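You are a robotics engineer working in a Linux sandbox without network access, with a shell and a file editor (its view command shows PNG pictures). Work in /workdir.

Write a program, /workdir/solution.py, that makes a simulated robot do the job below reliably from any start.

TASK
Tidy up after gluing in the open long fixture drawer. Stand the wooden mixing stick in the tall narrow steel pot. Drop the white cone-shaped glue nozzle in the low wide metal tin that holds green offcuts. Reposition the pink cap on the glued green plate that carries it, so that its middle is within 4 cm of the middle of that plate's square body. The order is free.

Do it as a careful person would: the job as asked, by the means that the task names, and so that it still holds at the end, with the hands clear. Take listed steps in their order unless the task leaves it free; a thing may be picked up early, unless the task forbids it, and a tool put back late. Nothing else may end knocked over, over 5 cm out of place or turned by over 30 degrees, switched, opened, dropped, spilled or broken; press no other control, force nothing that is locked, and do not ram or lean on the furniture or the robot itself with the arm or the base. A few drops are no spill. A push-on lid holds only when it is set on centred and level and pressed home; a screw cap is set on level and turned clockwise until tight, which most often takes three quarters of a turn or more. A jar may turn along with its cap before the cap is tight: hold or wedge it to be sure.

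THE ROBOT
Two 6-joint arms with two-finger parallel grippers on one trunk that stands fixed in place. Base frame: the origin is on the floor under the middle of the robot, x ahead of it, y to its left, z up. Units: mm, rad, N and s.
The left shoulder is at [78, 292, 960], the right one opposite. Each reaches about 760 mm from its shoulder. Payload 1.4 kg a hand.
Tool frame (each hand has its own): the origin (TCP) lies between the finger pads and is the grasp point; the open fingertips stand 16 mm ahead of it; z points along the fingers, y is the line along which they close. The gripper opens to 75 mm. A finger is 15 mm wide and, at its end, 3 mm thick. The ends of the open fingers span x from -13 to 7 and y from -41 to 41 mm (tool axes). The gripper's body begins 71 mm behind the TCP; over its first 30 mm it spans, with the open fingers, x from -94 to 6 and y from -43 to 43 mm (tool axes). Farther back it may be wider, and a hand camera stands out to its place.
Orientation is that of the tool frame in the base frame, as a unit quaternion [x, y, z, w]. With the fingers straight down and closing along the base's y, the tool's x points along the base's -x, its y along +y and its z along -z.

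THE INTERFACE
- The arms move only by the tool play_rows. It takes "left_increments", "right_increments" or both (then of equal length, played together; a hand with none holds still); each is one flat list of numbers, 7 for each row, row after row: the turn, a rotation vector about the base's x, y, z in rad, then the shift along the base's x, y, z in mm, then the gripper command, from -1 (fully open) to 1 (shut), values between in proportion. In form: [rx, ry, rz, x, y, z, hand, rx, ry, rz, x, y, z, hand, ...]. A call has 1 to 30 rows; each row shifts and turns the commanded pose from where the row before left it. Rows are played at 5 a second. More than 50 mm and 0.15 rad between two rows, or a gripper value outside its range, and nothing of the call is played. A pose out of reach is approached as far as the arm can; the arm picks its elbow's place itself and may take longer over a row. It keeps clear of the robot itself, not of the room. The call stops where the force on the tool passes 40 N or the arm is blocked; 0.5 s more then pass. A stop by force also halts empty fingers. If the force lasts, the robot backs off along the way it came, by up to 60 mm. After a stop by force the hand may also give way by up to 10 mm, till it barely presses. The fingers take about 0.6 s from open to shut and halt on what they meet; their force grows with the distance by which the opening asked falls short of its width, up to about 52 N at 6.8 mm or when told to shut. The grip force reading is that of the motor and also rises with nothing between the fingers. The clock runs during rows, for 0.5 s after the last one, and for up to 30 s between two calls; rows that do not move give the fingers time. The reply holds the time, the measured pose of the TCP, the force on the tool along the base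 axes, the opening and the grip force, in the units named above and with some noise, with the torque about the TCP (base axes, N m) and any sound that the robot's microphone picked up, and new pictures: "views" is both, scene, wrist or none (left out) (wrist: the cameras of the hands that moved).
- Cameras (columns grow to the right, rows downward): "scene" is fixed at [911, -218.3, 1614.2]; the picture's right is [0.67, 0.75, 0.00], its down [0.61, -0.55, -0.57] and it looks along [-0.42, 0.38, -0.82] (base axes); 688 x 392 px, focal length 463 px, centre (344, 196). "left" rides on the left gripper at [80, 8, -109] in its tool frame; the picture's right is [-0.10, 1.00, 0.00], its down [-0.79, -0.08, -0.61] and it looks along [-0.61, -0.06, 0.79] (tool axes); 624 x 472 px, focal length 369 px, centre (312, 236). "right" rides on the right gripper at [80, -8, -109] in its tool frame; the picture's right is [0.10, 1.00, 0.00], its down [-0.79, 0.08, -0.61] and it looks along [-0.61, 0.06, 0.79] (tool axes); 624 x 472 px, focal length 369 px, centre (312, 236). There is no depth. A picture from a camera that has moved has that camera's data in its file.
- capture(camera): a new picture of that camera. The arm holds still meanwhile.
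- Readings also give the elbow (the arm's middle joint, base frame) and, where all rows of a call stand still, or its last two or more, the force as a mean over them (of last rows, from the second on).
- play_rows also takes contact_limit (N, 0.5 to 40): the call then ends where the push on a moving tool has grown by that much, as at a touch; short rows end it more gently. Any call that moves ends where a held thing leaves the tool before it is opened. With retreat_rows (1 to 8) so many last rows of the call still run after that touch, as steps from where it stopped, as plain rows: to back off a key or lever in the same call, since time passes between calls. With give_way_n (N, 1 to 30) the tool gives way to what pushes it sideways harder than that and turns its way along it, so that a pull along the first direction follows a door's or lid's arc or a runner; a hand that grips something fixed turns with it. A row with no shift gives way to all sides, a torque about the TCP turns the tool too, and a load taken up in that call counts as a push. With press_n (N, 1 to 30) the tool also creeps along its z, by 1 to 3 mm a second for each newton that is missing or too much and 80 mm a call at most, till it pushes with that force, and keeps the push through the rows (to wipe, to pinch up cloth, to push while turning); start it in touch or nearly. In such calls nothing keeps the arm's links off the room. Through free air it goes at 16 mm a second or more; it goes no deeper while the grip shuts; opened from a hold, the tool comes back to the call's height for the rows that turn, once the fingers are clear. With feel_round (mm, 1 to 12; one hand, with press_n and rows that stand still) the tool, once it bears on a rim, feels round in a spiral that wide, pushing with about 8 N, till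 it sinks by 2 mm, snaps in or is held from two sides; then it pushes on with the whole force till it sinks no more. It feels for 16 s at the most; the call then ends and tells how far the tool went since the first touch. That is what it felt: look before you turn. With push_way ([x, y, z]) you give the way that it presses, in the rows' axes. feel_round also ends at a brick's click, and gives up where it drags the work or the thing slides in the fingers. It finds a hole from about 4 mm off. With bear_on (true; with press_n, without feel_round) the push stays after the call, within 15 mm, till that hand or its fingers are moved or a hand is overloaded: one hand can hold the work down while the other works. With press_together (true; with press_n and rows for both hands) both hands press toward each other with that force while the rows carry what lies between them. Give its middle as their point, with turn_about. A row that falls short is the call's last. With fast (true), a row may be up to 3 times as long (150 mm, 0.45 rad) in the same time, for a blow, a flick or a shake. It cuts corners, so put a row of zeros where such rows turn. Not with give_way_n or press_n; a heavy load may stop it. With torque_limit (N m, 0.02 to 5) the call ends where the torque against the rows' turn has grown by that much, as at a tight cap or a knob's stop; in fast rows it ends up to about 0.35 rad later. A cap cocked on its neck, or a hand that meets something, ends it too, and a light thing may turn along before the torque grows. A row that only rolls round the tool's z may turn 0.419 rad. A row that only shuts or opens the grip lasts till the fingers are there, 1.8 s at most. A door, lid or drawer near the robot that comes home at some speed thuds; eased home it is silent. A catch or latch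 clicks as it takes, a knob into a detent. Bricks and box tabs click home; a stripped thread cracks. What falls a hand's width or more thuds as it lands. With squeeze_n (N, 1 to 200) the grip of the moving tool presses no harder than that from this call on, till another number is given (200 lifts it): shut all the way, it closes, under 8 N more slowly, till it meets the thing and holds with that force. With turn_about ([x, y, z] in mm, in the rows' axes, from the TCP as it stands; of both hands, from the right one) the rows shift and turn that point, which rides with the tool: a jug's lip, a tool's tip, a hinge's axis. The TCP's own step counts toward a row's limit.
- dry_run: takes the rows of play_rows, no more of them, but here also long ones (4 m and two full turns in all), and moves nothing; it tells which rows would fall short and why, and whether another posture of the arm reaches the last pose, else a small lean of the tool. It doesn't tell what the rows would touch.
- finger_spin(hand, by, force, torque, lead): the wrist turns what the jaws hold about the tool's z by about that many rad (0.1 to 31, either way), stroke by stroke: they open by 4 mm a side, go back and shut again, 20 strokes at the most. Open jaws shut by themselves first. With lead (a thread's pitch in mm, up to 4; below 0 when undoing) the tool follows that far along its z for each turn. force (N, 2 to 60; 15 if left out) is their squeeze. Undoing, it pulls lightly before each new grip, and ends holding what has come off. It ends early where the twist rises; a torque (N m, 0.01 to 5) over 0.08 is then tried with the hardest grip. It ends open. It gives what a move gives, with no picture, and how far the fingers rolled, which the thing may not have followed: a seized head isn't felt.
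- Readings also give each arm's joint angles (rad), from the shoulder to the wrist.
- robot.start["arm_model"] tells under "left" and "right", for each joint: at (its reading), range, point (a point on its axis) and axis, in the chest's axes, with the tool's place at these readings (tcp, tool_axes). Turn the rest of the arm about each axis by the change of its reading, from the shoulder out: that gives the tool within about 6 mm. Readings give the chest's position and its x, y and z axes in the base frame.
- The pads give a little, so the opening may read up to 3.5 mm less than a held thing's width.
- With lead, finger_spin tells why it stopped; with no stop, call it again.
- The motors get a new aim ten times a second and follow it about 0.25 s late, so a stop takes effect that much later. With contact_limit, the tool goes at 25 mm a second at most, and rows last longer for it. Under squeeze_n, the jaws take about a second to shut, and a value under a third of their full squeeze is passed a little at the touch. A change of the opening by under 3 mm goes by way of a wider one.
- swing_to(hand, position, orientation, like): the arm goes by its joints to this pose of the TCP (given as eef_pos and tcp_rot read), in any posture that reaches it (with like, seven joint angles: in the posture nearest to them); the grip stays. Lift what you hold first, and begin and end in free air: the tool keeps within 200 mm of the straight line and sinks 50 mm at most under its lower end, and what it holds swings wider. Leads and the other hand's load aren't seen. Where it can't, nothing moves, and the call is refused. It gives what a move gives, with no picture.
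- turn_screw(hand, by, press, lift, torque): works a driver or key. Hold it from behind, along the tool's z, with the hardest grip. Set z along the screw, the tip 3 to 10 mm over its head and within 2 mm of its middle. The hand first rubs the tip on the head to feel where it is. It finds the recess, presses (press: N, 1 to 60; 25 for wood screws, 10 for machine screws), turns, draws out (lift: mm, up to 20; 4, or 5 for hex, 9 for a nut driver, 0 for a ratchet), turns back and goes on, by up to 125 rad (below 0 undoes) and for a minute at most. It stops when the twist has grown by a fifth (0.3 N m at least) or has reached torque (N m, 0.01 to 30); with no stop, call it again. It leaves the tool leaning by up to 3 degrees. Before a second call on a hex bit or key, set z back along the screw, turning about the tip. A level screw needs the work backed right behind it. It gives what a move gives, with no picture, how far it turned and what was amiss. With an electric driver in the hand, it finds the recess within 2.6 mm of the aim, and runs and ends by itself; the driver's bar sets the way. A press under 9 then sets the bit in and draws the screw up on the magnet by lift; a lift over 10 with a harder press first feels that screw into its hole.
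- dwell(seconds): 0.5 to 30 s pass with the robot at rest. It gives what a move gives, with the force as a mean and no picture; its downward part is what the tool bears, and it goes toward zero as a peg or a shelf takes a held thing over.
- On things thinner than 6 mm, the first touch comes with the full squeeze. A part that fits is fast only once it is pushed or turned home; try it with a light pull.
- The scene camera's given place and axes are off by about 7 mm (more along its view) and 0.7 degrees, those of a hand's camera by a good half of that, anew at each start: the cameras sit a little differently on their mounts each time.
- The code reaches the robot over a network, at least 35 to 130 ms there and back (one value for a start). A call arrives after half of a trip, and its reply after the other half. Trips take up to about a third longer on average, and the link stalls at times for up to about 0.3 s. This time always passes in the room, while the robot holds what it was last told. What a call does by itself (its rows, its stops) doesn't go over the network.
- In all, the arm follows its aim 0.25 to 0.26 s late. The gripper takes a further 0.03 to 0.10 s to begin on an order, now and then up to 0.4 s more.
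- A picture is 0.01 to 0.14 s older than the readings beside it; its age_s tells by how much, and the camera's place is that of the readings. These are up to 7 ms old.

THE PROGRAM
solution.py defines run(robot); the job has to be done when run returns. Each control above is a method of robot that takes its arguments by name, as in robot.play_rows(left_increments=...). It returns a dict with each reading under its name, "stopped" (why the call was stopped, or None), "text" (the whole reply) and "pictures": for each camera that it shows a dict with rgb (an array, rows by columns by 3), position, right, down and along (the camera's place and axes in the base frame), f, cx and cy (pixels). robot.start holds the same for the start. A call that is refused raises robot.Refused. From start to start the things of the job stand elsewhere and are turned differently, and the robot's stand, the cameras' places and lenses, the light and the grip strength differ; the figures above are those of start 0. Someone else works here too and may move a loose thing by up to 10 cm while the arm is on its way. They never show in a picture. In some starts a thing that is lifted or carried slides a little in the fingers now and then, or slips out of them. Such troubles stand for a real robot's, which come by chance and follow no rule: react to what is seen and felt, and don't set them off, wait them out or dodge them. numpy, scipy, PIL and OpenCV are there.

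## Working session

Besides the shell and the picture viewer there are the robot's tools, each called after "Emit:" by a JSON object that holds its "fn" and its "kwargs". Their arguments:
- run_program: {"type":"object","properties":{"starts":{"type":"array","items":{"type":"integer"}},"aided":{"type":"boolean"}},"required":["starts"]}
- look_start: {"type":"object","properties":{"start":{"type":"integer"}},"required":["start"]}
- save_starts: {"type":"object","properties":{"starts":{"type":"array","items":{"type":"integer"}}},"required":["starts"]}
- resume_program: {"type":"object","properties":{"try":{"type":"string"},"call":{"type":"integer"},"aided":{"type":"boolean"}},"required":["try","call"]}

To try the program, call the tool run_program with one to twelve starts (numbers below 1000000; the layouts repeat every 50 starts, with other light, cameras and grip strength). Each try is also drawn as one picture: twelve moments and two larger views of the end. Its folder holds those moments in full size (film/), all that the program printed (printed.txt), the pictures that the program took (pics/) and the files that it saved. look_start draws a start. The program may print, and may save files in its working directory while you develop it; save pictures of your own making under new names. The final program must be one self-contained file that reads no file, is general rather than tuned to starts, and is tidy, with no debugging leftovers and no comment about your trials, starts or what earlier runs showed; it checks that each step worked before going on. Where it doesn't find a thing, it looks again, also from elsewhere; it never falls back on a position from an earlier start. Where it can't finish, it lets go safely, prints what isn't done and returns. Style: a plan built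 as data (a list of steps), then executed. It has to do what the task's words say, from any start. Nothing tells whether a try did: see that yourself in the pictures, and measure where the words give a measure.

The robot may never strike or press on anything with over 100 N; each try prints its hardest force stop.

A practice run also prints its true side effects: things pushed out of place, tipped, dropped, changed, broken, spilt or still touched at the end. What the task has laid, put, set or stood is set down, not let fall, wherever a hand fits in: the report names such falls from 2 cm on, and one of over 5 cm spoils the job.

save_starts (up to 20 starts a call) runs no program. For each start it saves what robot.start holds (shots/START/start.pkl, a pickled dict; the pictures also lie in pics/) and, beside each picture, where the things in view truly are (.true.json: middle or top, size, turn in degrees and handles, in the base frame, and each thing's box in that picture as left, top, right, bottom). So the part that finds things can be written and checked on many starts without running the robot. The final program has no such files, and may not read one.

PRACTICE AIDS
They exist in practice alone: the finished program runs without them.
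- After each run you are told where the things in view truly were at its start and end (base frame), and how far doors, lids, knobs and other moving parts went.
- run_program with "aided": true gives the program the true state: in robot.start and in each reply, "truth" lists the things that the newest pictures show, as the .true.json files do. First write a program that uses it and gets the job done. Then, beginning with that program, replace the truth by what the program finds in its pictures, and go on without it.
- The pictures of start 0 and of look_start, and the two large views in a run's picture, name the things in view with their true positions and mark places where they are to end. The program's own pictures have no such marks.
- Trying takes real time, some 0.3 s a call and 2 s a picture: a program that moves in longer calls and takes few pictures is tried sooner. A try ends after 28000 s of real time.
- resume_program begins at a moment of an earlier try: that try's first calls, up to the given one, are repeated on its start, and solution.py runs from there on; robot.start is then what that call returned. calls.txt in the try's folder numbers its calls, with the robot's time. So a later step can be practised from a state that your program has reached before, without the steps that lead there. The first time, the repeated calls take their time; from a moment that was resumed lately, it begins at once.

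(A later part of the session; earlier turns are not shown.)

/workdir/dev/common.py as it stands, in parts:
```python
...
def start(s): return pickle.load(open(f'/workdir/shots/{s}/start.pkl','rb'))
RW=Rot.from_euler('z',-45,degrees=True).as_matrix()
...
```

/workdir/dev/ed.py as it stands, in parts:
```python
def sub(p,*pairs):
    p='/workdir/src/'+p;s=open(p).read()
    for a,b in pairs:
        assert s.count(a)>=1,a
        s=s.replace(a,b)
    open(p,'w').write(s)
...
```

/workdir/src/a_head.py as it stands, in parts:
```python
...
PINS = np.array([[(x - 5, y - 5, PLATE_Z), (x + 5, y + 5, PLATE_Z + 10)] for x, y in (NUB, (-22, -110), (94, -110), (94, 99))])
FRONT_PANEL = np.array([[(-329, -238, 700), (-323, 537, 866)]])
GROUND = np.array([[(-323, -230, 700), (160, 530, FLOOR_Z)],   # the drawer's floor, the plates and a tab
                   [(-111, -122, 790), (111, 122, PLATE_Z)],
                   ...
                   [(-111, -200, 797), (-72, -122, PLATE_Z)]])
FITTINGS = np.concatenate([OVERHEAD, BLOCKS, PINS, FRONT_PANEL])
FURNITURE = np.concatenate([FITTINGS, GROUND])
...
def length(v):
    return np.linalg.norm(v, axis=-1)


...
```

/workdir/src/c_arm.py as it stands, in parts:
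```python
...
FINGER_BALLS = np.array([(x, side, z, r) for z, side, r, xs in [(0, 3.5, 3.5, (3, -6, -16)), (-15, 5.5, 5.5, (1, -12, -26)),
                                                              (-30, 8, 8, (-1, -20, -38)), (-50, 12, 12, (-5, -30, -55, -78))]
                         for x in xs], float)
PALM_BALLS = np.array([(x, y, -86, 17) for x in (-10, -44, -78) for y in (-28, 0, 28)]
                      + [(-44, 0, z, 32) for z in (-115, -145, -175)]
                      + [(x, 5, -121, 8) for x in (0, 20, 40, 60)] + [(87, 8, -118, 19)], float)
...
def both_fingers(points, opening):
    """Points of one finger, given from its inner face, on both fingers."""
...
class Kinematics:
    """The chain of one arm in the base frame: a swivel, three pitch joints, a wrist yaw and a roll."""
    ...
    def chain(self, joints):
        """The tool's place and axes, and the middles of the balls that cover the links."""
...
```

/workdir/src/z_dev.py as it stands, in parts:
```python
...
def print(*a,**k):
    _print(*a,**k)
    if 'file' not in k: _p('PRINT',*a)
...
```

```bash
cd /workdir; cat src/b_view.py; cat src/d_things.py
```

```text
# ---------------------------------------------------------------- pictures

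def ramp(value, low, high):
    return np.clip((value - low) / (high - low), 0, 1).astype(np.float32)


class View:
    """A picture, with its camera's place and axes (right, down, along) and the parts that are hidden."""

    def __init__(self, picture, place=None, axes=None):
        self.rgb = np.asarray(picture["rgb"])
        self.focal, self.centre = picture["f"], np.array([picture["cx"], picture["cy"]], float)
        self.place = np.array(picture["position"], float) if place is None else place
        self.axes = np.array([picture["right"], picture["down"], picture["along"]]).T if axes is None else axes
        self.clear = np.ones(self.rgb.shape[:2], np.float32)
        self.depth = np.full_like(self.clear, 3000)
        self.joints, self.support = None, 0

    def pixel(self, points):
        local = (points - self.place) @ self.axes
        return local[..., :2] / np.maximum(local[..., 2:], 1.0) * self.focal + self.centre

    def shift(self, change):
        """Turns and shifts the camera by a little, in its own axes."""
        self.place, self.axes = self.place + self.axes @ change[3:], self.axes @ turn(change[:3])

    @staticmethod
    def sample(image, pixels):
        flat = np.clip(pixels.reshape(-1, 2) - 0.5, -9, 9999).astype(np.float32)
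        padded = np.resize(flat, (len(flat) // 1024 + 1, 1024, 2))
        values = cv2.remap(image, padded, None, cv2.INTER_LINEAR).reshape((-1,) + image.shape[2:])
        return values[:len(flat)].reshape(pixels.shape[:-1] + image.shape[2:])

    def at(self, image, points):
        return self.sample(image, self.pixel(points))

    def hide(self, corners, border):
        hull = cv2.convexHull(np.clip(self.pixel(corners), -5000, 5000).astype(np.int32))
        cv2.fillConvexPoly(self.clear, hull, 0)
        cv2.polylines(self.clear, [hull], True, 0, 2 * border)

    def hide_balls(self, middles, radii):
        for pixel, size in zip(self.pixel(middles), radii * self.focal / length(middles - self.place)):
            cv2.circle(self.clear, np.clip(pixel, -5000, 5000).astype(int).tolist(), int(size) + 2, 0, -1)

    @cached_property
    def colour(self):
        """The picture without its colour cast."""
        image = self.rgb.astype(np.float32)
        logs = np.log(image[(image.max(-1) < 235) & (image.min(-1) > 20)])
        cast = np.exp(-np.median(logs - logs.mean(-1, keepdims=True), 0))
        return image * (cast + (1 - cast) * ramp(image.min(-1, keepdims=True), 215, 245))

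    @cached_property
    def green(self):
        r, g, b = np.moveaxis(self.colour, -1, 0)
        excess = g - 0.7 * r - 0.3 * b
        bright = g[(excess > 12) & (g > 70)]
        usual = np.median(bright) if len(bright) > 200 else 150
        glare = ramp(b, 225, 245) * (1 - ramp(g - b, 0, 5))
        return ramp(excess / usual, 0, 0.09) * ramp(g / usual, 0.5, 1.0) * (1 - glare)

    @cached_property
    def pink(self):
        r, g, b = np.moveaxis(self.colour, -1, 0)
        return ramp((r - g) / (r + 30), 0.05, 0.3) * ramp((b - g) / (r + 30), -0.02, 0.06)

    @cached_property
    def wood(self):
        r, g, b = np.moveaxis(self.colour, -1, 0)
        return ramp((r - b) / (r + 30), 0.05, 0.3) * ramp((r - g) / (r + 30), -0.04, 0.08) * ramp(g - b, 0, 12)

    @cached_property
    def light(self):
        return np.log(self.colour.mean(-1) + 15)

    @cached_property
    def tint(self):
        return np.ptp(self.colour, axis=-1) / (self.colour.max(-1) + 15)

    @cached_property
    def white(self):
        return ramp(self.light - np.median(self.light), -0.1, 0.4) * (1 - ramp(self.tint, 0.08, 0.16)) * (1 - self.green)

    @cached_property
    def near_green(self):
        r, g, b = np.moveaxis(cv2.blur(self.colour, (2, 2)), -1, 0)
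        return cv2.dilate(ramp((g - np.maximum(r, b)) / (g + 20), 0.04, 0.09), np.ones((5, 5), np.uint8))

    def shade(self, vessels):
        """Works out how far each ray gets past the plates, their blocks and the walls of these vessels."""
        rays = (combinations(*map(np.arange, self.clear.shape))[:, ::-1] + 0.5 - self.centre) / self.focal
        rays = unit(np.c_[rays, np.ones(len(rays))] @ self.axes.T)
        depth = (PLATE_Z - self.place[2]) / np.minimum(rays[:, 2], -1e-3)
        level = self.place + rays * depth[:, None]
        depth[(ground_at(level) == FLOOR_Z) & (box_distance(level - 6 * UP, BLOCKS) > 0)] = 3000
        for vessel in vessels:
            offset, flat = (vessel.middle - self.place)[:2], dot(rays[:, :2], rays[:, :2]) + 1e-9
            nearest = rays[:, :2] @ offset / flat
            square = nearest ** 2 - (offset @ offset - vessel.radius ** 2) / flat
            for side in (-1, 1):
                hit = nearest + side * np.sqrt(np.maximum(square, 0))
                depth = np.where((square > 0) & (hit < depth) & (self.place[2] + hit * rays[:, 2] < vessel.top), hit, depth)
        self.depth = cv2.erode(depth.reshape(self.clear.shape).astype(np.float32), np.ones((3, 3), np.uint8))

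    def seen(self, pixels, distances):
        """Whether things at these pixels and distances are in sight."""
        return self.sample(self.clear, pixels) * (self.sample(self.depth, pixels) > distances - 6)


def plate_edges(view):
    """Points along the plates' outlines as this camera sees them, with the way along and the way out."""
    points, along = [], []
    for plate in PLATES:
        for a, b in zip(plate, np.roll(plate, -1, 0)):
            steps = np.arange(7, length(b - a) - 6, 7)[:, None]
            points += [(*p, PLATE_Z) for p in a + unit(b - a) * steps]
            along += [(*unit(b - a), 0)] * len(steps)
    points, along = np.array(points), np.array(along)
    out = np.cross(UP, along)
    points[dot(view.place - points, out) > 0, 2] -= 2
    return points, along, out


def edge_probes(view, field, edges, reach, strict):
    """For each edge point near the part in sight: how its pixel moves outward with the camera, how steeply the
    field falls at the returned steps along its normal, and where it goes on. If strict, mere lines don't count."""
    points, along, out = edges
    ahead = (points - view.place) @ view.axes[:, 2] > 50
    points, along, out = points[ahead], along[ahead], out[ahead]
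    pixels, local = view.pixel(points), (points - view.place) @ view.axes
    normal = unit(view.pixel(points + along) - pixels)[:, ::-1] * [1, -1]
    normal *= np.sign(dot(view.pixel(points + out) - pixels, normal))[:, None]
    pull = np.c_[normal, -dot(normal, local[:, :2] / local[:, 2:])] * view.focal / local[:, 2:]
    steps = np.arange(-reach - 5, reach + 28, 0.25)
    probes = pixels[:, None] + normal[:, None] * steps[:, None]
    values = view.sample(field, probes)
    clear = (minimum_filter1d(view.sample(view.clear, probes), 17, axis=1) > 0.99) & (abs(steps) <= reach)
    fall = np.clip(-10 * gaussian_filter1d(values, 4, axis=1, order=1), 0, 1.2) * clear
    fall *= 1 - strict * ramp(np.roll(uniform_filter1d(values, 97, axis=1), -60, 1), 0.2, 0.5)
    goes_on = strict * ramp(np.roll(minimum_filter1d(values, 25, axis=1), -8, 1), 0.4, 0.8) * clear
    used = clear.any(1)
    return np.c_[np.cross(pull, local), -pull][used], steps, fall[used], goes_on[used]


def fit_camera(view, field, edges, spread, strict=True):
    """Moves the view's camera so that the edges lie where the field falls off.
    spread is the covariance of that move beforehand. Returns the move, its covariance afterwards
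    and the number of points that support it, or None if the edges don't fit."""
    before, firmness, chance = (view.place, view.axes), np.linalg.inv(spread), np.random.default_rng(0)
    slope, steps, fall, goes_on = edge_probes(view, field, edges, 90, strict)
    if len(slope) < 15:
        return None
    worth = np.minimum(fall, 0.6) - 0.3 * goes_on
    elite = chance.multivariate_normal(np.zeros(6), 1.5 * spread, 8000)
    needed = np.interp(np.median((elite @ slope.T).std(0)), [8, 20], [15, 45])
    for _ in range(10):
        width = max(np.median((elite @ slope.T).std(0)) / 3, 1)
        trials = np.r_[elite, chance.multivariate_normal(elite.mean(0), 1.5 * np.cov(elite.T), 2500)]
        index = np.clip((trials @ slope.T - steps[0]) * 4 + 0.5, 0, len(steps) - 1).astype(int)
        gain = maximum_filter1d(worth, int(8 * width) + 1, axis=1)[np.arange(len(slope)), index]
        elite = trials[np.argsort(0.2 * dot(trials @ firmness, trials) - gain.sum(1))[:120]]
    move = elite[0]
    for reach in (6, 4, 2.5):
        view.shift(move)
        slope, steps, fall, goes_on = edge_probes(view, field, edges, reach, strict)
        view.place, view.axes = before
        best = (fall * np.exp(-0.25 * (steps / reach) ** 2)).argmax(1)
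        found = fall.max(1, initial=0) > 0.25
        slope, wanted = slope[found], steps[best][found] + slope[found] @ move
        for _ in range(5):
            weight = 0.3 / (1 + (slope @ move - wanted) ** 2)
            left = np.linalg.inv(slope.T * weight @ slope + firmness)
            move = left @ (slope.T * weight @ wanted)
    support = (abs(slope @ move - wanted) < 1.5).sum() - 2 * goes_on[:, abs(steps).argmin()].sum()
    if support < max(needed, 0.4 * len(found)) or move @ firmness @ move > 45:
        return None
    view.shift(move)
    return move, left, support


def find_drawer(picture, strict):
    """The drawer's origin and axes in the base frame, and the camera's place and axes in the drawer's frame,
    from the plates and the cap; None if they aren't seen."""
    view, cell, low, size, half = View(picture), 6.0, np.array([-400.0, -1300.0]), 440, 110
    ground = low + cell * combinations(np.arange(size), np.arange(size))
    points = np.c_[ground, np.full(len(ground), PLATE_Z)]
    field = view.at(np.maximum(view.green, view.pink) - 0.3, points).reshape(size, size)
    pink = view.at(view.pink, points).reshape(size, size)
    best, origin, axes = 0.15, None, None
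    for yaw in np.radians(np.arange(-120, 120, 3)):
        shape = np.zeros((2 * half + 1, 2 * half + 1), np.float32)
        for plate in PLATES:
            corners = plate @ turn(UP * yaw)[:2, :2].T / cell + half
            cv2.fillPoly(shape, [np.round(corners[:, ::-1] * 16).astype(np.int32)], 1, shift=4)
        pattern = (3 * shape - 2 * cv2.dilate(shape, np.ones((9, 9), np.uint8))) / shape.sum()
        scores = cv2.matchTemplate(field, pattern, cv2.TM_CCORR)
        scores *= ramp(cv2.matchTemplate(pink, shape, cv2.TM_CCORR) * cell ** 2, 500, 1800)
        at = np.r_[low + cell * (np.array(np.unravel_index(scores.argmax(), scores.shape)) + half), 0]
        if scores.max() > best and at @ heading(yaw) > 0:
            best, origin, axes = scores.max(), at, turn(UP * yaw)
    if origin is None:
        return None
    given = View(picture)
    view.place, view.axes = (view.place - origin) @ axes, axes.T @ view.axes
    hide_overhead(view)
    if not fit_camera(view, view.green, plate_edges(view), fixed_camera_spread(view, 0.03, 6), strict):
        return None
    axes = turn(UP * turn_between(view.axes, given.axes)[2])
    ray = given.axes @ view.axes.T @ (UP * PLATE_Z - view.place)
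    return given.place + ray * (PLATE_Z - given.place[2]) / ray[2] - UP * PLATE_Z, axes, view.place, view.axes


def fixed_camera_spread(view, yaw, shift):
    """The covariance of a fixed camera's pose, when the drawer's is known to this yaw and shift."""
    ways = np.array([np.r_[UP, np.cross(UP, view.place)] * yaw, [0, 0, 0, shift, 0, 0], [0, 0, 0, 0, shift, 0]])
    ways = (ways.reshape(3, 2, 3) @ view.axes).reshape(3, 6)
    return ways.T @ ways + np.diag([0.01, 0.01, 0.01, 4, 4, 8]) ** 2


def hide_overhead(view):
    for box in OVERHEAD:
        corners = combinations(*box.T)
        slices = np.concatenate([np.linspace(a, b, 12) for a in corners for b in corners])
        ahead = slices[(slices - view.place) @ view.axes[:, 2] > 60]
        if len(ahead):
            view.hide(ahead, 3)


# ---------------------------------------------------------------- the things

def mean_seen(values, seen):
    return (values * seen).sum(-1) / (seen.sum(-1) + 1e-3)


class Thing:
    """A round thing of the job. Its pose is its middle and its axis; at rest it has a spot (x, y, heading)."""
    name, step, headings, caution, slack = "", 5.0, [0.0], 0.15, 1.2
    sure, faint = 0.35, 0.2   # the matches that are enough anywhere, and where the thing is expected

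    def __init__(self):
        self.middle = self.axis = self.hunch = None
        self.found = self.handled = self.stowed = False
        self.vague, self.views = 0.0, []

    def place_at(self, middle, axis, vague=0.0):
        self.middle, self.axis, self.vague, self.hunch, self.found = middle, axis, vague, middle, True

    def lying(self, spots):
        raise NotImplementedError

    def distance(self, points):
        raise NotImplementedError

    def evidence(self, view, middle, axis, blur):
        """How well each pose matches the picture (0 to 1), and which share of it the camera sees."""
        raise NotImplementedError

    def share_seen(self, view):
        return self.match([view], self.middle[None], self.axis[None])[1][0]

    def match(self, views, middle, axis, blur=0.0):
        """The match over all views, the nearer ones counting more, and the largest share seen."""
        total, weights, most = np.zeros((3, len(middle)))
        for view in views:
            shown = np.flatnonzero((abs(view.pixel(middle) - view.centre) < view.centre + 30).all(-1))
            for part in np.array_split(shown, len(shown) // 4000 + 1) if len(shown) else []:
                good, seen = self.evidence(view, middle[part], axis[part], blur)
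                weight = seen * np.minimum(1.2 * view.focal / length(middle[part] - view.place), 1.5)
                total[part] += good * weight
                weights[part] += weight
                most[part] = np.maximum(most[part], seen)
        return total / (weights + self.caution) * ramp(most, 0.1, 0.7), most

    def best_of(self, views, trials, steps, pose, least_blur, doubt=lambda trials: 0):
        """Climbs from the best of these trials, each marked down by its doubt. Returns the match and the pose."""
        chance, steps = np.random.default_rng(0), np.array(steps, float)
        for keep, brood in ((300, 6), (60, 15), (20, 30), (8, 50), (4, 80), (2, 120), (1, 1)):
            blur = max(0.7 * steps.max(), least_blur)
            scores = self.match(views, *pose(trials), blur)[0] - doubt(trials)
            trials = trials[np.argsort(-scores)[:5000]]
            if keep > 20:
                trials = trials[np.sort(np.unique(np.round(trials / steps / 3), axis=0, return_index=True)[1])]
            trials, steps = trials[:keep], steps * 0.65
            if keep > 1:
                trials = np.r_[trials, chance.normal(np.repeat(trials, brood, 0), steps)]
        middle, axis = pose(trials)
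        return scores.max(), middle[0], axis[0]

    def search(self, views):
        """The best match at rest anywhere in the drawer."""
        return self.search_over(views, self.headings)

    def search_over(self, views, *angles):
        spots = self.likely(views, combinations(np.arange(RAIL_X + 4, 100, self.step), np.arange(-225, 525, self.step), *angles))
        return self.best_of(views, spots, self.step * np.r_[1, 1, [0.03] * len(angles)], self.lying, self.slack + 0.8)

    def search_nearby(self, views):
        """The best match at rest close to where it was."""
        spot = self.spot()
        steps = np.r_[2.5, 2.5, [0.06] * len(spot[2:])]
        spots = spot + steps * combinations(range(-3, 4), range(-3, 4), *[range(-2, 3)] * len(spot[2:]))
        return self.best_of(views, spots, steps, self.lying, self.slack)

    def spot(self):
        return np.r_[self.middle[:2], np.arctan2(*self.axis[1::-1])]

    def likely(self, views, spots):
        return spots


class Rod(Thing):
    """A long thing; profile gives its radius along its axis."""
    profile = np.zeros((2, 2))

    @property
    def half(self):
        return self.profile[-1, 0]

    def distance(self, points):
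        along = np.clip((points - self.middle) @ self.axis, -self.half, self.half)
        return length(points - self.middle - along[..., None] * self.axis) - np.interp(along, *self.profile.T)

    def balls(self, middle, axis):
        along = np.linspace(2 - self.half, self.half - 2, 8)
        return np.c_[middle + along[:, None] * axis, np.interp(along, *self.profile.T)]

    def probes(self, view, middle, axis, blur, stations):
        """Pixels on the axis at the stations, pairs just inside and outside the sides and the two ends,
        and which of these pairs are in sight."""
        spine = middle[:, None] + stations[:, None] * axis[:, None]
        pixels, far = view.pixel(spine), length(spine - view.place)
        ends = view.pixel(middle[:, None] + np.array([[-self.half], [self.half]]) * axis[:, None])
        along, scale = unit(ends[:, 1:] - ends[:, :1]), view.focal / far
        across, radius = along[..., ::-1] * [1, -1], np.interp(stations, *self.profile.T) * scale
        gap = np.maximum(blur * scale, 1.3)
        inner, outer = np.maximum(radius - gap, 0)[..., None] * across, (radius + gap)[..., None] * across
        end_on = abs(dot(unit(middle - view.place), axis))[:, None]
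        bulge = self.profile[[0, -1], 1] * scale[:, [0, -1]] * end_on
        outward, gap = along * [[-1], [1]], 1.5 * gap[:, [0, -1], None]
        ends = ends + bulge[..., None] * outward
        inside = np.concatenate([pixels - inner, pixels + inner, ends - gap * outward], 1)
        outside = np.concatenate([pixels - outer, pixels + outer, ends + gap * outward], 1)
        seen = view.seen(inside, np.c_[far, far, far[:, [0, -1]]]) * view.sample(view.clear, outside)
        return pixels, inside, outside, seen * (1 - ramp(end_on, 0.75, 0.95))


class Stick(Rod):
    name, headings, slack = "mixing stick", np.radians(np.arange(0, 180, 6)), 1.6
    profile, slopes = np.array([(-75, 4.3), (75, 4.3)]), np.radians(np.r_[-56:-7:8, 8:57:8])

    def lying(self, spots):
        """It lies flat, or, where the spots also give a slope, leans on something with its lower end on the ground."""
        slope = spots[:, 3:].sum(1, keepdims=True)
        axis = heading(spots[:, 2]) * np.cos(slope) - UP * np.sin(slope)
        ground = ground_at(spots[:, :2] + self.half * np.sign(slope) * axis[:, :2])
        return np.c_[spots[:, :2], ground + 5.5 + self.half * abs(axis[:, 2])], axis

    def spot(self):
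        return np.r_[super().spot(), -np.arcsin(self.axis[2])] if self.axis[2] else super().spot()

    def search(self, views):
        flat = super().search(views)
        if self.handled and flat[0] < 0.65:
            leaning = self.search_over(views, self.headings, self.slopes)
            if leaning[0] > flat[0] + 0.1:
                return leaning
        return flat

    def likely(self, views, spots):
        fields = [cv2.dilate(view.wood * view.clear, np.ones((9, 9), np.uint8)) for view in views]
        for stations, keep in (([0], 600000), ([-50, -25, 25, 50], 60000)):
            middle, axis = self.lying(spots)
            wood = sum(view.at(field, middle + station * axis) for view, field in zip(views, fields) for station in stations)
            spots = spots[np.argsort(-wood)[:keep]]
        return spots

    def evidence(self, view, middle, axis, blur):
        stations = np.linspace(-68, 68, 6 if blur > 2.5 else 12)
        _, inside, outside, seen = self.probes(view, middle, axis, blur, stations)
        seen[:, -2:] *= len(stations) / 4
        contrast = view.sample(view.wood, inside) - view.sample(view.wood, outside)
        return mean_seen(contrast, seen), seen.sum(-1) / (2.5 * len(stations))


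class Nozzle(Rod):
    name, headings, caution, sure, faint = "glue nozzle", np.radians(np.arange(0, 360, 10)), 1.2, 0.26, 0.07
    profile = np.array([(-42.5, 10.5), (-30.5, 10.5), (-30, 8.5), (42.5, 1.7)])

    def lying(self, spots):
        return np.c_[spots[:, :2], ground_at(spots) + 6.8], unit(heading(spots[:, 2]) - 0.12 * UP)

    def evidence(self, view, middle, axis, blur):
        body = [-35, -20, -2, 16, 34] if blur > 2.5 else [-39, -33, -26, -17, -8, 1, 10, 19, 28, 37]
        stations = np.array([-64, -53, *body, 53, 64.0])
        spine, inside, outside, seen = self.probes(view, middle, axis, blur, stations)
        contrast = view.sample(view.light, inside) - view.sample(view.light, outside)
        edge = np.maximum(ramp(contrast, 0.03, 0.3), 0.6 * ramp(-contrast, 0.05, 0.3))
        sides, sides_seen = (part[:, :-2].reshape(len(middle), 2, -1) for part in (edge, seen))
        goes_on = (sides * sides_seen)[..., [[0, 1], [-1, -2]]].min(-1).mean(-1)
        outline = np.sort(mean_seen(sides[..., 2:-2], sides_seen[..., 2:-2]) - 0.7 * goes_on) @ [0.75, 0.25]
        outline = outline.clip(0) * (1 - 0.25 * ((1 - edge) * seen)[:, -2:].sum(-1))
        spine, shown, body = spine[:, 2:-2], sides_seen[..., 2:-2].min(1), np.array(body)
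        white = mean_seen(view.sample(view.white, spine), shown * np.where(body < -10, 1, 0.3))
        cone, bend = shown[:, body > -30], np.diff(view.sample(view.light, spine[:, body > -30]), 2)
        uneven = mean_seen(abs(bend), cone[:, 2:] * cone[:, 1:-1] * cone[:, :-2])
        return (outline * white * (1 - 0.8 * ramp(uneven, 0.04, 0.2 + 0.05 * blur))) ** 2, shown.mean(-1)

    def likely(self, views, spots):
        return spots[spots[:, 0] > RAIL_X + 10]


class Round(Thing):
    """A squat thing that stands upright."""
    radius = height = 0.0

    @property
    def top(self):
        return self.middle[2] + self.height / 2

    def lying(self, spots):
        return vec(spots[:, 0], spots[:, 1], ground_at(spots) + self.height / 2), np.tile(UP, (len(spots), 1))

    def distance(self, points):
        beside, above = length((points - self.middle)[..., :2]) - self.radius, points[..., 2] - self.top
        return np.hypot(np.maximum(beside, 0), np.maximum(above, 0)) + np.minimum(np.maximum(beside, above), 0)

    @staticmethod
    def ring(axis, count):
        first = unit(np.cross(axis, [0.6, 0.8, 0.01]))[:, None]
        angles = np.linspace(0, 2 * np.pi, count, endpoint=False)[:, None]
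        return first * np.cos(angles) + np.cross(axis[:, None], first) * np.sin(angles)


class Cap(Round):
    name, radius, height, step = "pink cap", 35.5, 26.0, 8.0

    def balls(self, middle, axis):
        return np.c_[middle + (self.radius - 12) * self.ring(axis[None], 8)[0], np.full(8, 14.0)]

    def evidence(self, view, middle, axis, blur):
        out, ray = self.ring(axis, 32), unit(middle - view.place)[:, None]
        side = np.sign(dot(out, ray) * -dot(axis[:, None], ray))[..., None]
        gap = np.maximum(blur, 1.5 * length(middle - view.place) / view.focal)[:, None, None]
        edge = middle[:, None] + (11.2 * side - 2.3) * axis[:, None] + (34.1 - 1.7 * side) * out
        inside, outside = edge - gap * out, edge + gap * out
        seen = view.seen(view.pixel(inside), length(inside - view.place) - 5) * view.at(view.clear, outside)
        return mean_seen(view.at(view.pink, inside) - view.at(view.pink, outside), seen), seen.mean(-1)


class Vessel(Round):
    """An open metal vessel, known by its bright rim over a plain grey wall."""
    step, slack = 2.5, 0.0

    def likely(self, views, spots):
        return spots[spots[:, 0] < -100 - self.radius]

    def distance(self, points):
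        return np.hypot(length((points - self.middle)[..., :2]) - self.radius + 1, np.maximum(points[..., 2] - self.top, 0)) - 1

    def evidence(self, view, middle, axis, blur):
        out = self.ring(axis, 20 if blur > 1.5 else 48)
        rim = middle[:, None] + UP * self.height / 2 + (self.radius - 1) * out
        on = view.pixel(rim)
        across = unit(view.pixel(rim + np.cross(UP, out)) - on)[..., ::-1] * [1, -1]
        gap = np.maximum(2.5 * view.focal / length(rim - view.place), 2.0)[..., None] * across
        seen = view.sample(view.clear, on + gap) * view.sample(view.clear, on - gap)
        bright = view.sample(view.light, on)
        one, other = bright - view.sample(view.light, on + gap), bright - view.sample(view.light, on - gap)
        edge = np.maximum(ramp(np.minimum(one, other), 0, 0.15), 0.6 * ramp(abs(one - other), 0.08, 0.35))
        upper, lower = view.pixel(rim - 10 * UP), view.pixel(rim - 22 * UP)
        plain = 1 - ramp(abs(view.sample(view.light, upper) - view.sample(view.light, lower)), 0.15, 0.5)
        plain *= 1 - ramp(view.sample(view.tint, upper), 0.17, 0.3)
        return mean_seen(edge, seen) * mean_seen(plain, seen * view.sample(view.clear, lower)) ** 2, seen.mean(-1)


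class Pot(Vessel):
    name, radius, height, sure, faint = "steel pot", 28.0, 75.0, 0.3, 0.18


class Tin(Vessel):
    name, radius, height, sure, faint = "scrap tin", 45.0, 50.0, 0.25, 0.15

    def evidence(self, view, middle, axis, blur):
        good, seen = super().evidence(view, middle, axis, blur)
        inside = view.pixel(middle[:, None] + 4 * UP + 18 * self.ring(axis, 14))
        no_offcuts = view.sample(view.clear, inside).mean(-1) * (1 - view.sample(view.near_green, inside).max(-1))
        return good * (1 - 0.7 * no_offcuts), seen
```

View /workdir/start0/pics/000_scene.png

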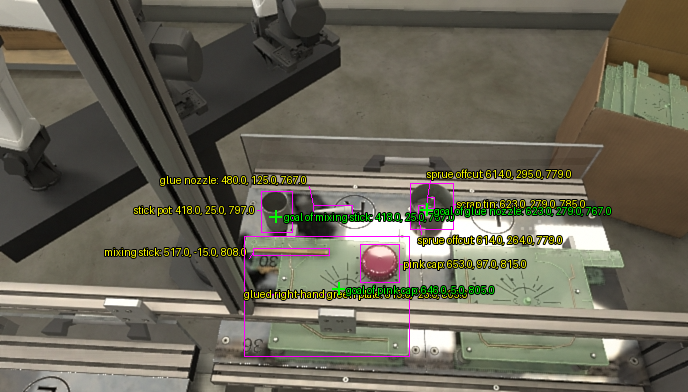

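```bash
cd /workdir; cat build.sh; ls dev; ls runs | tail -40; cat dev/mock.py; cat dev/capmap.py
```

```text
#!/bin/bash
cd /workdir
if [ "$1" = final ]; then cat src/[a-y]_*.py > solution.py; else cat src/[a-z]_*.py > solution.py; fi
python -m py_compile solution.py && wc -l solution.py
CC.pkl
a.png
b.png
c1.py
c2.py
c3.py
c4.py
c5.py
c6.py
c_007_start1.png
c_008_start0.png
c_008_start2.png
c_008_start20.png
c_008_start3.png
cal.pkl
capmap.py
common.py
core0.py
dragmap.py
drop.sh
ed.py
f1.py
f10.py
f11.py
f2.py
f3.py
f4.py
f5.py
f6.py
f7.py
f8.py
f9.py
force.sh
g1.py
h1.py
h10.py
h2.py
h3.py
h4.py
h5.py
h6.py
h7.py
h8.py
h9.py
j1.py
j10.py
j11.py
j12.py
j13.py
j2.py
j3.py
j4.py
j5.py
j6.py
j7.py
j8.py
j9.py
k1.py
k2.py
k3.py
k4.py
k5.py
k6.py
k7.py
k8.py
kin.py
lg.sh
lib.py
m0.png
m1.png
m1.txt
m2.txt
mc.py
mc2.py
mock.py
o1.txt
o2.txt
plan0.py
reg.py
replay.py
rp.py
sh.py
src_old
starts.pkl
sum.sh
t1.py
t2.py
t3.py
t4.py
t5.py
t6.py
t7.py
t8.py
tab.py
views_007_start1.pkl
views_008_start0.pkl
views_008_start2.pkl
views_008_start20.pkl
views_008_start3.pkl
vl.py
x1.py
x2.py
x3.py
x4.py
xarm.py
xlib.py
027_start153
027_start155
027_start168
027_start173
027_start175
027_start177
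027_start182
027_start186
027_start187
029_start151
030_start51
030_start54
030_start58
030_start73
031_start53
031_start68
032_start52
032_start68
033_start71
034_start200
034_start202
034_start206
034_start209
034_start211
034_start214
034_start216
034_start218
034_start220
034_start224
034_start228
034_start233
035_start207
035_start214
035_start217
035_start225
036_start204
036_start212
036_start219
036_start222
036_start227
from lib import *
import time
class Mock:
    def __init__(s,st):
        s.start=start(st);s.r=dict(s.start);s.rows=0
    def play_rows(s,left_increments=None,right_increments=None,**k):
        for side,inc in(('left',left_increments),('right',right_increments)):
            if inc is None: continue
            p,R=read_pose(s.r,side);rows=np.reshape(inc,(-1,7));assert len(rows)<=30
            for row in rows:
                assert length(row[:3])<.15 and length(row[3:6])<50,row
                R=turn(row[:3])@R;p=p+row[3:6];s.rows+=1
            s.r[side+'_eef_pos']=p;s.r['text']='';s.r['stopped']=None;s.r[side+'_tcp_rot']=Rotation.from_matrix(R).as_quat();s.r[side+'_finger_force']=0;s.r[side+'_width']=(1-row[6])/2*75 if row[6]<1 else s.w
        return dict(s.r)
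    def capture(s,camera): return dict(s.r)
def bench_for(st):
    b=Bench(Mock(st));b.make_room();b.arm=Arm(b.robot,'left',origin(st),RW,b.robot.start);b.arm.fits=3
    for th in b.things:
        th.place_at(trueW(st,th.name),UP)
    b.stick.axis=np.array([0,1.,0]);b.nozzle.axis=np.array([0,-.993,-.12])
    b.views=[viewW(b.robot.start['pictures']['scene'],origin(st))]
    b.scene_camera=(b.views[0].place,b.views[0].axes);b.tin.views=b.views;b.look=lambda:None;b.missing=lambda *a:[]
    return b
if __name__=='__main__':
  for st in map(int,sys.argv[1:]):
    b=bench_for(st);b.arm.settle=lambda *a,**k:0;b.look_at(SURVEY[0]);out=[]
    for e,w in [(DropNozzle(b,b.nozzle,b.tin),20),(CentreCap(b,b.cap),71),(StandStick(b,b.stick,b.pot),8)]:
        b.robot.w=w;e.fills_grip=lambda:bool(b.held)
        try:
            p,R,way,hold=e.best_grasp(1);q,room=b.arm.solve(p,R);gap=b.gaps(q,e.opening,without=[e.thing])
            e.pick_up();P,Q,way=e.choose_put(False);q2,room2=b.arm.solve(P,Q)
            out.append('%s %.0f/%.0f %.0f/%.0f'%(e.thing.name[-3:],gap,room,b.gaps(q2,e.release,without=[e.thing]),room2)+" y%.1f"%abs(unit(P+way-b.scene_camera[0])@Q[:,1])*(w==8));e.carry_out()
        except Trouble as x: out.append(str(x));b.held=None
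    print(st,*out,sep=' | ',flush=True)
from mock import *
rows={}
for st in map(int,sys.argv[1:]):
    b=bench_for(st);e=CentreCap(b,b.cap)
    rows.setdefault('h',[]).append(('st %d o%s'%(st,origin(st)[:2].round())).ljust(27))
    for y in (86,66,46,26,6,-14):
        o=''
        for x in (-75,-50,-25,-10,5,20,35,50):
            b.cap.place_at(np.array([x,y,815.]),UP)
            try:
                p,R,way,hold=e.best_grasp(1);q,room=b.arm.solve(p,R);o+='%3d'%min(b.gaps(q,e.opening,without=[e.thing]),room)
            except Trouble:

                o+="  ."
        rows.setdefault(y,[]).append(o+'   ')
for k,v in rows.items(): print(str(k).rjust(4),*v)
```

```bash
cd /workdir; export OMP_NUM_THREADS=1 OPENBLAS_NUM_THREADS=1; cat dev/lib.py | head -40; cat > dev/w1.py <<'E'
from lib import *
import glob,pickle,re
out=[]
for d in sorted(glob.glob('/workdir/runs/0[2-3]*_start*')):
    try: L=pickle.load(open(d+'/log.pkl','rb'));F=pickle.load(open(d+'/fric.pkl','rb'))
    except Exception as e: continue
    if not L or not F: continue
    st=int(d.split('start')[1])%50
    try: K=Kinematics(start(st),'left')
    except Exception: K=Kinematics(start(0),'left')
    best=(-99,)
    for f in F:
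        ls=[l for l in L if l['n']<=f['n']]
        if len(ls)<3: continue
        l=ls[-1]
        p0,R0,_=K.chain(l['joints']);p1,R1,_=K.chain(f['joints'])
        if length(p1-p0)>160: continue
        p=l['pose'][0]+(p1-p0)@RW; R=RW.T@R1@R0.T@RW@l['pose'][1]
        loc=np.r_[both_fingers(FINGER_BALLS,f['opening']),PALM_BALLS]
        m=p+loc[:,:3]@R.T
        s=np.where(m[:,2]>896,m[:,0]+loc[:,3],-99);i=s.argmax()
        if s[i]>best[0]: best=(s[i],d[-12:],f['n'],m[i].round(),loc[i],np.round(f['force']),f['miss'].round())
    out.append(best)
for b in sorted(out,key=lambda b:-b[0])[:25]: print(*b)
E
cd dev; python w1.py
```

```text
import sys,glob; sys.path.insert(0,'/workdir/dev')
exec(''.join(open(f).read() for f in sorted(glob.glob('/workdir/src/[a-y]_*.py'))))
from common import truth,start,RW,origin,zoom,save,grid,pickle,json
np.set_printoptions(precision=2,suppress=True,linewidth=220)
def viewW(pic,o):
    v=View(pic);v.place=RW.T@(v.place-o);v.axes=RW.T@v.axes;return v
def mark(im,uv,col=(255,0,0),k=1,r=1):
    for a in np.reshape(uv,(-1,2)):
        if abs(a).max()<3000: cv2.circle(im,tuple((a*k).astype(int).tolist()),r,col,-1)
NAMES={'mixing stick':'mixing stick','glue nozzle':'glue nozzle','pink cap':'pink cap','steel pot':'stick pot','scrap tin':'scrap tin'}
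def packv(v): return (v.rgb,v.focal,v.centre,v.place,v.axes,v.clear.astype(np.uint8))
def unpackv(t):
    v=View(dict(rgb=t[0],f=t[1],cx=t[2][0],cy=t[2][1]),t[3],t[4]);v.clear=t[5].astype(np.float32);return v
def trueW(s,name): return RW.T@(np.array(truth(s)[NAMES[name]]['centre'])-origin(s))

def unp(t):
    rgb=cv2.imdecode(t[0],1);v=View(dict(rgb=rgb,f=t[1],cx=t[2][0],cy=t[2][1]),t[3],t[4])
    v.clear=np.unpackbits(t[5])[:v.clear.size].reshape(v.clear.shape).astype(np.float32);v.fitted=v.support=t[6];return v
def loadlog(run): return pickle.load(open(f'/workdir/runs/{run}/log.pkl','rb'))
CLS={c.name:c for c in(Pot,Tin,Cap,Stick,Nozzle)}
def outline(th,m,a):
    if isinstance(th,Rod): return m+np.linspace(-th.half,th.half,9)[:,None]*a
    return m+a*th.height/2+th.ring(a[None],24)[0]*(th.radius-(3 if isinstance(th,Cap) else 0))
def draw(e,k=0,z=1):
    v=unp(e['views'][k]);im=cv2.resize(v.rgb,None,fx=z,fy=z,interpolation=cv2.INTER_CUBIC)
    P=plate_edges(v)[0];P=P[(P-v.place)@v.axes[:,2]>30];mark(im,v.pixel(P),(255,255,0),z)
    for n,c in CLS.items():
        if NAMES[n] in e['truth']:
            m,a=e['truth'][NAMES[n]];mark(im,v.pixel(outline(c(),m,a if issubclass(c,Rod) or a[2]>0 else -a)),(0,255,255),z)
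    return im
67.5036573290443 /023_start31 45 [ 56.  30. 923.] [-78.  -48.5 -50.   12. ] [-10.   6.  -0.] [ 9. -1. 12.]
62.55694775878506 036_start222 117 [ 51.  14. 913.] [-78.  -49.1 -50.   12. ] [-27.  11.  11.] [12.  9. -2.]
60.647240022264995 035_start217 105 [ 49.  34. 940.] [-78.  -47.4 -50.   12. ] [-2.  1. -2.] [-2. -4.  6.]
54.89088660819326 /022_start31 536 [ 51. -46. 957.] [  3.  -40.4   0.    3.5] [ 4. -2. -0.] [1. 1. 2.]
53.41458808063691 /020_start17 61 [ 41. -27. 918.] [-78.   -49.45 -50.    12.  ] [ 0. -0.  2.] [-2. -0. -3.]
50.89271969737119 034_start228 64 [ 39. -29. 950.] [-78.   -48.35 -50.    12.  ] [-8.  4. -1.] [-1. -2.  0.]
50.17494600141552 /026_start81 49 [ 38. -34. 947.] [-78.  -48.2 -50.   12. ] [-5.  2.  1.] [2. 1. 1.]
44.96115529871108 036_start219 67 [ 41. -22. 926.] [-16.   40.8   0.    3.5] [-1.  1.  2.] [ 0.  0. -2.]
42.15335295508507 034_start200 59 [ 30. -38. 914.] [-78.  -49.6 -50.   12. ] [-7.  3.  1.] [-0.  0.  1.]
41.508050851252385 /032_start52 44 [ 30.  -7. 944.] [-78.   49.5 -50.   12. ] [ 2. -1. -2.] [0. 1. 2.]
41.446205786416854 036_start204 73 [ 29.  -5. 932.] [-78.  -47.6 -50.   12. ] [ 2. -0. -2.] [ 0. -1.  4.]
40.52483756476342 034_start214 166 [ 29. -46. 935.] [-78.    49.55 -50.    12.  ] [-1.  0.  1.] [0. 0. 2.]
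39.267349702642534 /026_start61 66 [ 27. -40. 916.] [-78.   -48.15 -50.    12.  ] [-0.  0.  2.] [-2. -0. -1.]
38.872688341387686 027_start187 58 [ 27. -39. 949.] [-78.  -48.2 -50.   12. ] [-7.  3. -0.] [1. 1. 1.]
38.61136025718332 034_start211 69 [ 27. -41. 953.] [-78.  -48.1 -50.   12. ] [ 5. -2. -2.] [-2. -1. -3.]
38.30567016478868 034_start202 51 [ 26. -40. 917.] [-78.  -48.1 -50.   12. ] [-8.  2.  2.] [-1. -2. -2.]
35.418235407644616 027_start186 76 [ 32. -48. 939.] [-16.    40.85   0.     3.5 ] [ 7. -4.  0.] [-2.  1. -1.]
35.26359550969009 /026_start65 67 [  23. -123.  942.] [-78.    49.35 -50.    12.  ] [-5.  5.  0.] [ 0. -1.  0.]
34.93085182611647 027_start155 71 [  23. -118.  939.] [-78.   49.6 -50.   12. ] [ 2. -1.  1.] [-1. -4.  1.]
34.51608416238679 /026_start37 70 [ 31. -47. 939.] [-16.    40.75   0.     3.5 ] [-1.  1. -1.] [-1. -0. -1.]
34.1233734492654 034_start224 61 [ 22. -39. 929.] [-78.  -47.7 -50.   12. ] [ 8. -4. -2.] [-1. -0.  0.]
33.94892714512412 034_start206 72 [  22. -116.  942.] [-78.    49.55 -50.    12.  ] [-2.  0.  1.] [ 0. -1. -0.]
32.69544473180972 /020_start28 53 [ 21. -40. 950.] [-78.   -48.05 -50.    12.  ] [ 6. -2. -2.] [-1. -1.  1.]
32.61909311971888 035_start207 80 [ 21.   1. 959.] [-78.  -47.8 -50.   12. ] [-8.  2.  0.] [0. 0. 1.]
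29.634194727585907 /020_start20 61 [ 26. -68. 899.] [-6.   41.15  0.    3.5 ] [-6.  6. -0.] [ 1. -2. -1.]
```

```bash
cd /workdir; export OMP_NUM_THREADS=1 OPENBLAS_NUM_THREADS=1; cat dev/ed.py; cd dev; (python capmap.py 1 8 14 > /tmp/cap_before.txt) ; cd ..; python - <<'E'
import sys;sys.path.insert(0,'dev')
from ed import *
sub('a_head.py',("FRONT_PANEL = np.array([[(-329, -238, 700), (-323, 537, 866)]])\n",
"PANELS = np.array([[(-329, -238, 700), (-323, 537, 866)],     # the drawer's clear front\n                   [(61, -760, 866), (93, 600, 1700)]])       # the machine's face, from the cross bar up\n"),
("PINS, FRONT_PANEL]","PINS, PANELS]"))
E
grep -n "FRONT_PANEL" src/*.py dev/*.py | head; cd dev; python capmap.py 1 8 14 > /tmp/cap_after.txt & python mock.py 1 3 8 13 20 28; wait; cat /tmp/cap_before.txt /tmp/cap_after.txt
```

```text
def sub(p,*pairs):
    p='/workdir/src/'+p;s=open(p).read()
    for a,b in pairs:
        assert s.count(a)>=1,a
        s=s.replace(a,b)
    open(p,'w').write(s)
def between(p,a,b):
    s=open('/workdir/src/'+p).read();i=s.index(a);return s[i:s.index(b,i)]
1 | zle 15/49 12/53 | cap 12/33 13/27 | ick 5/30 28/35 y0.6
3 | zle 15/51 12/65 | cap 12/46 13/33 | ick 5/35 33/36 y0.6
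8 | zle 15/51 18/65 | cap 12/53 13/33 | ick 6/37 32/54 y0.6
13 | zle 16/100 14/161 | cap 15/95 16/74 | ick 10/45 31/53 y0.5
20 | zle 15/57 16/85 | cap 14/57 14/43 | ick 8/40 15/62 y0.6
28 | zle 16/78 14/94 | cap 15/87 16/73 | ick 9/63 24/44 y0.7
   h st 1 o[717.   5.]           st 8 o[681. -31.]           st 14 o[646.   5.]         
  86  11 11  1  .  .  .  .  .     10 11 11  6  6  .  .  .     13 13 13 12  8  4  .  .   
  66  11 11 11  6  .  .  .  .      9 12 11 10  0  .  .  .     13 13 13  9  9  4  1  .   
  46  11 10  5  7  0  .  .  .     12 12  7  6  7  0  .  .     13 13 11  6 11  7  1  .   
  26   8 10  7  8  4  .  .  .     10 15 10  9  9  6  .  .     12 13 13 13 13  9  4  .   
   6  19  7  9 11  9  3  .  .     11 12 12 11  6  6  .  .     12 12 13 13 13  9  5  .   
 -14  20 11 10 10  6  6  .  .      8 11 12 10  6  2  .  .     13 14 13 12  9 11  5  1   
   h st 1 o[717.   5.]           st 8 o[681. -31.]           st 14 o[646.   5.]         
  86  11 11  1  .  .  .  .  .     10 11 11  6  6  .  .  .     13 13 13 12  8  4  .  .   
  66  11 11 11  6  .  .  .  .      9 12 11 10  0  .  .  .     13 13 13  9  9  4  1  .   
  46  11 10  5  7  0  .  .  .     12 12  7  6  7  0  .  .     13 13 11  6 11  7  1  .   
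  26   8 10  7  8  4  .  .  .     10 15 10  9  9  6  .  .     12 13 13 13 13  9  1  .   
   6  19  7  9 11  9  3  .  .     11 12 12 11  6  6  .  .     12 12 13 13 13  9  6  .   
 -14  20 11 10 10  6  6  .  .      8 11 12 10  6  2  .  .     13 14 13 12  9 11  6  .   
```

```bash
cd /workdir; ./build.sh; grep -n "_FORCE=\|_DROP=" solution.py
```

```text
1565 solution.py
1499:_DROP={}
1542:_FORCE={}
```

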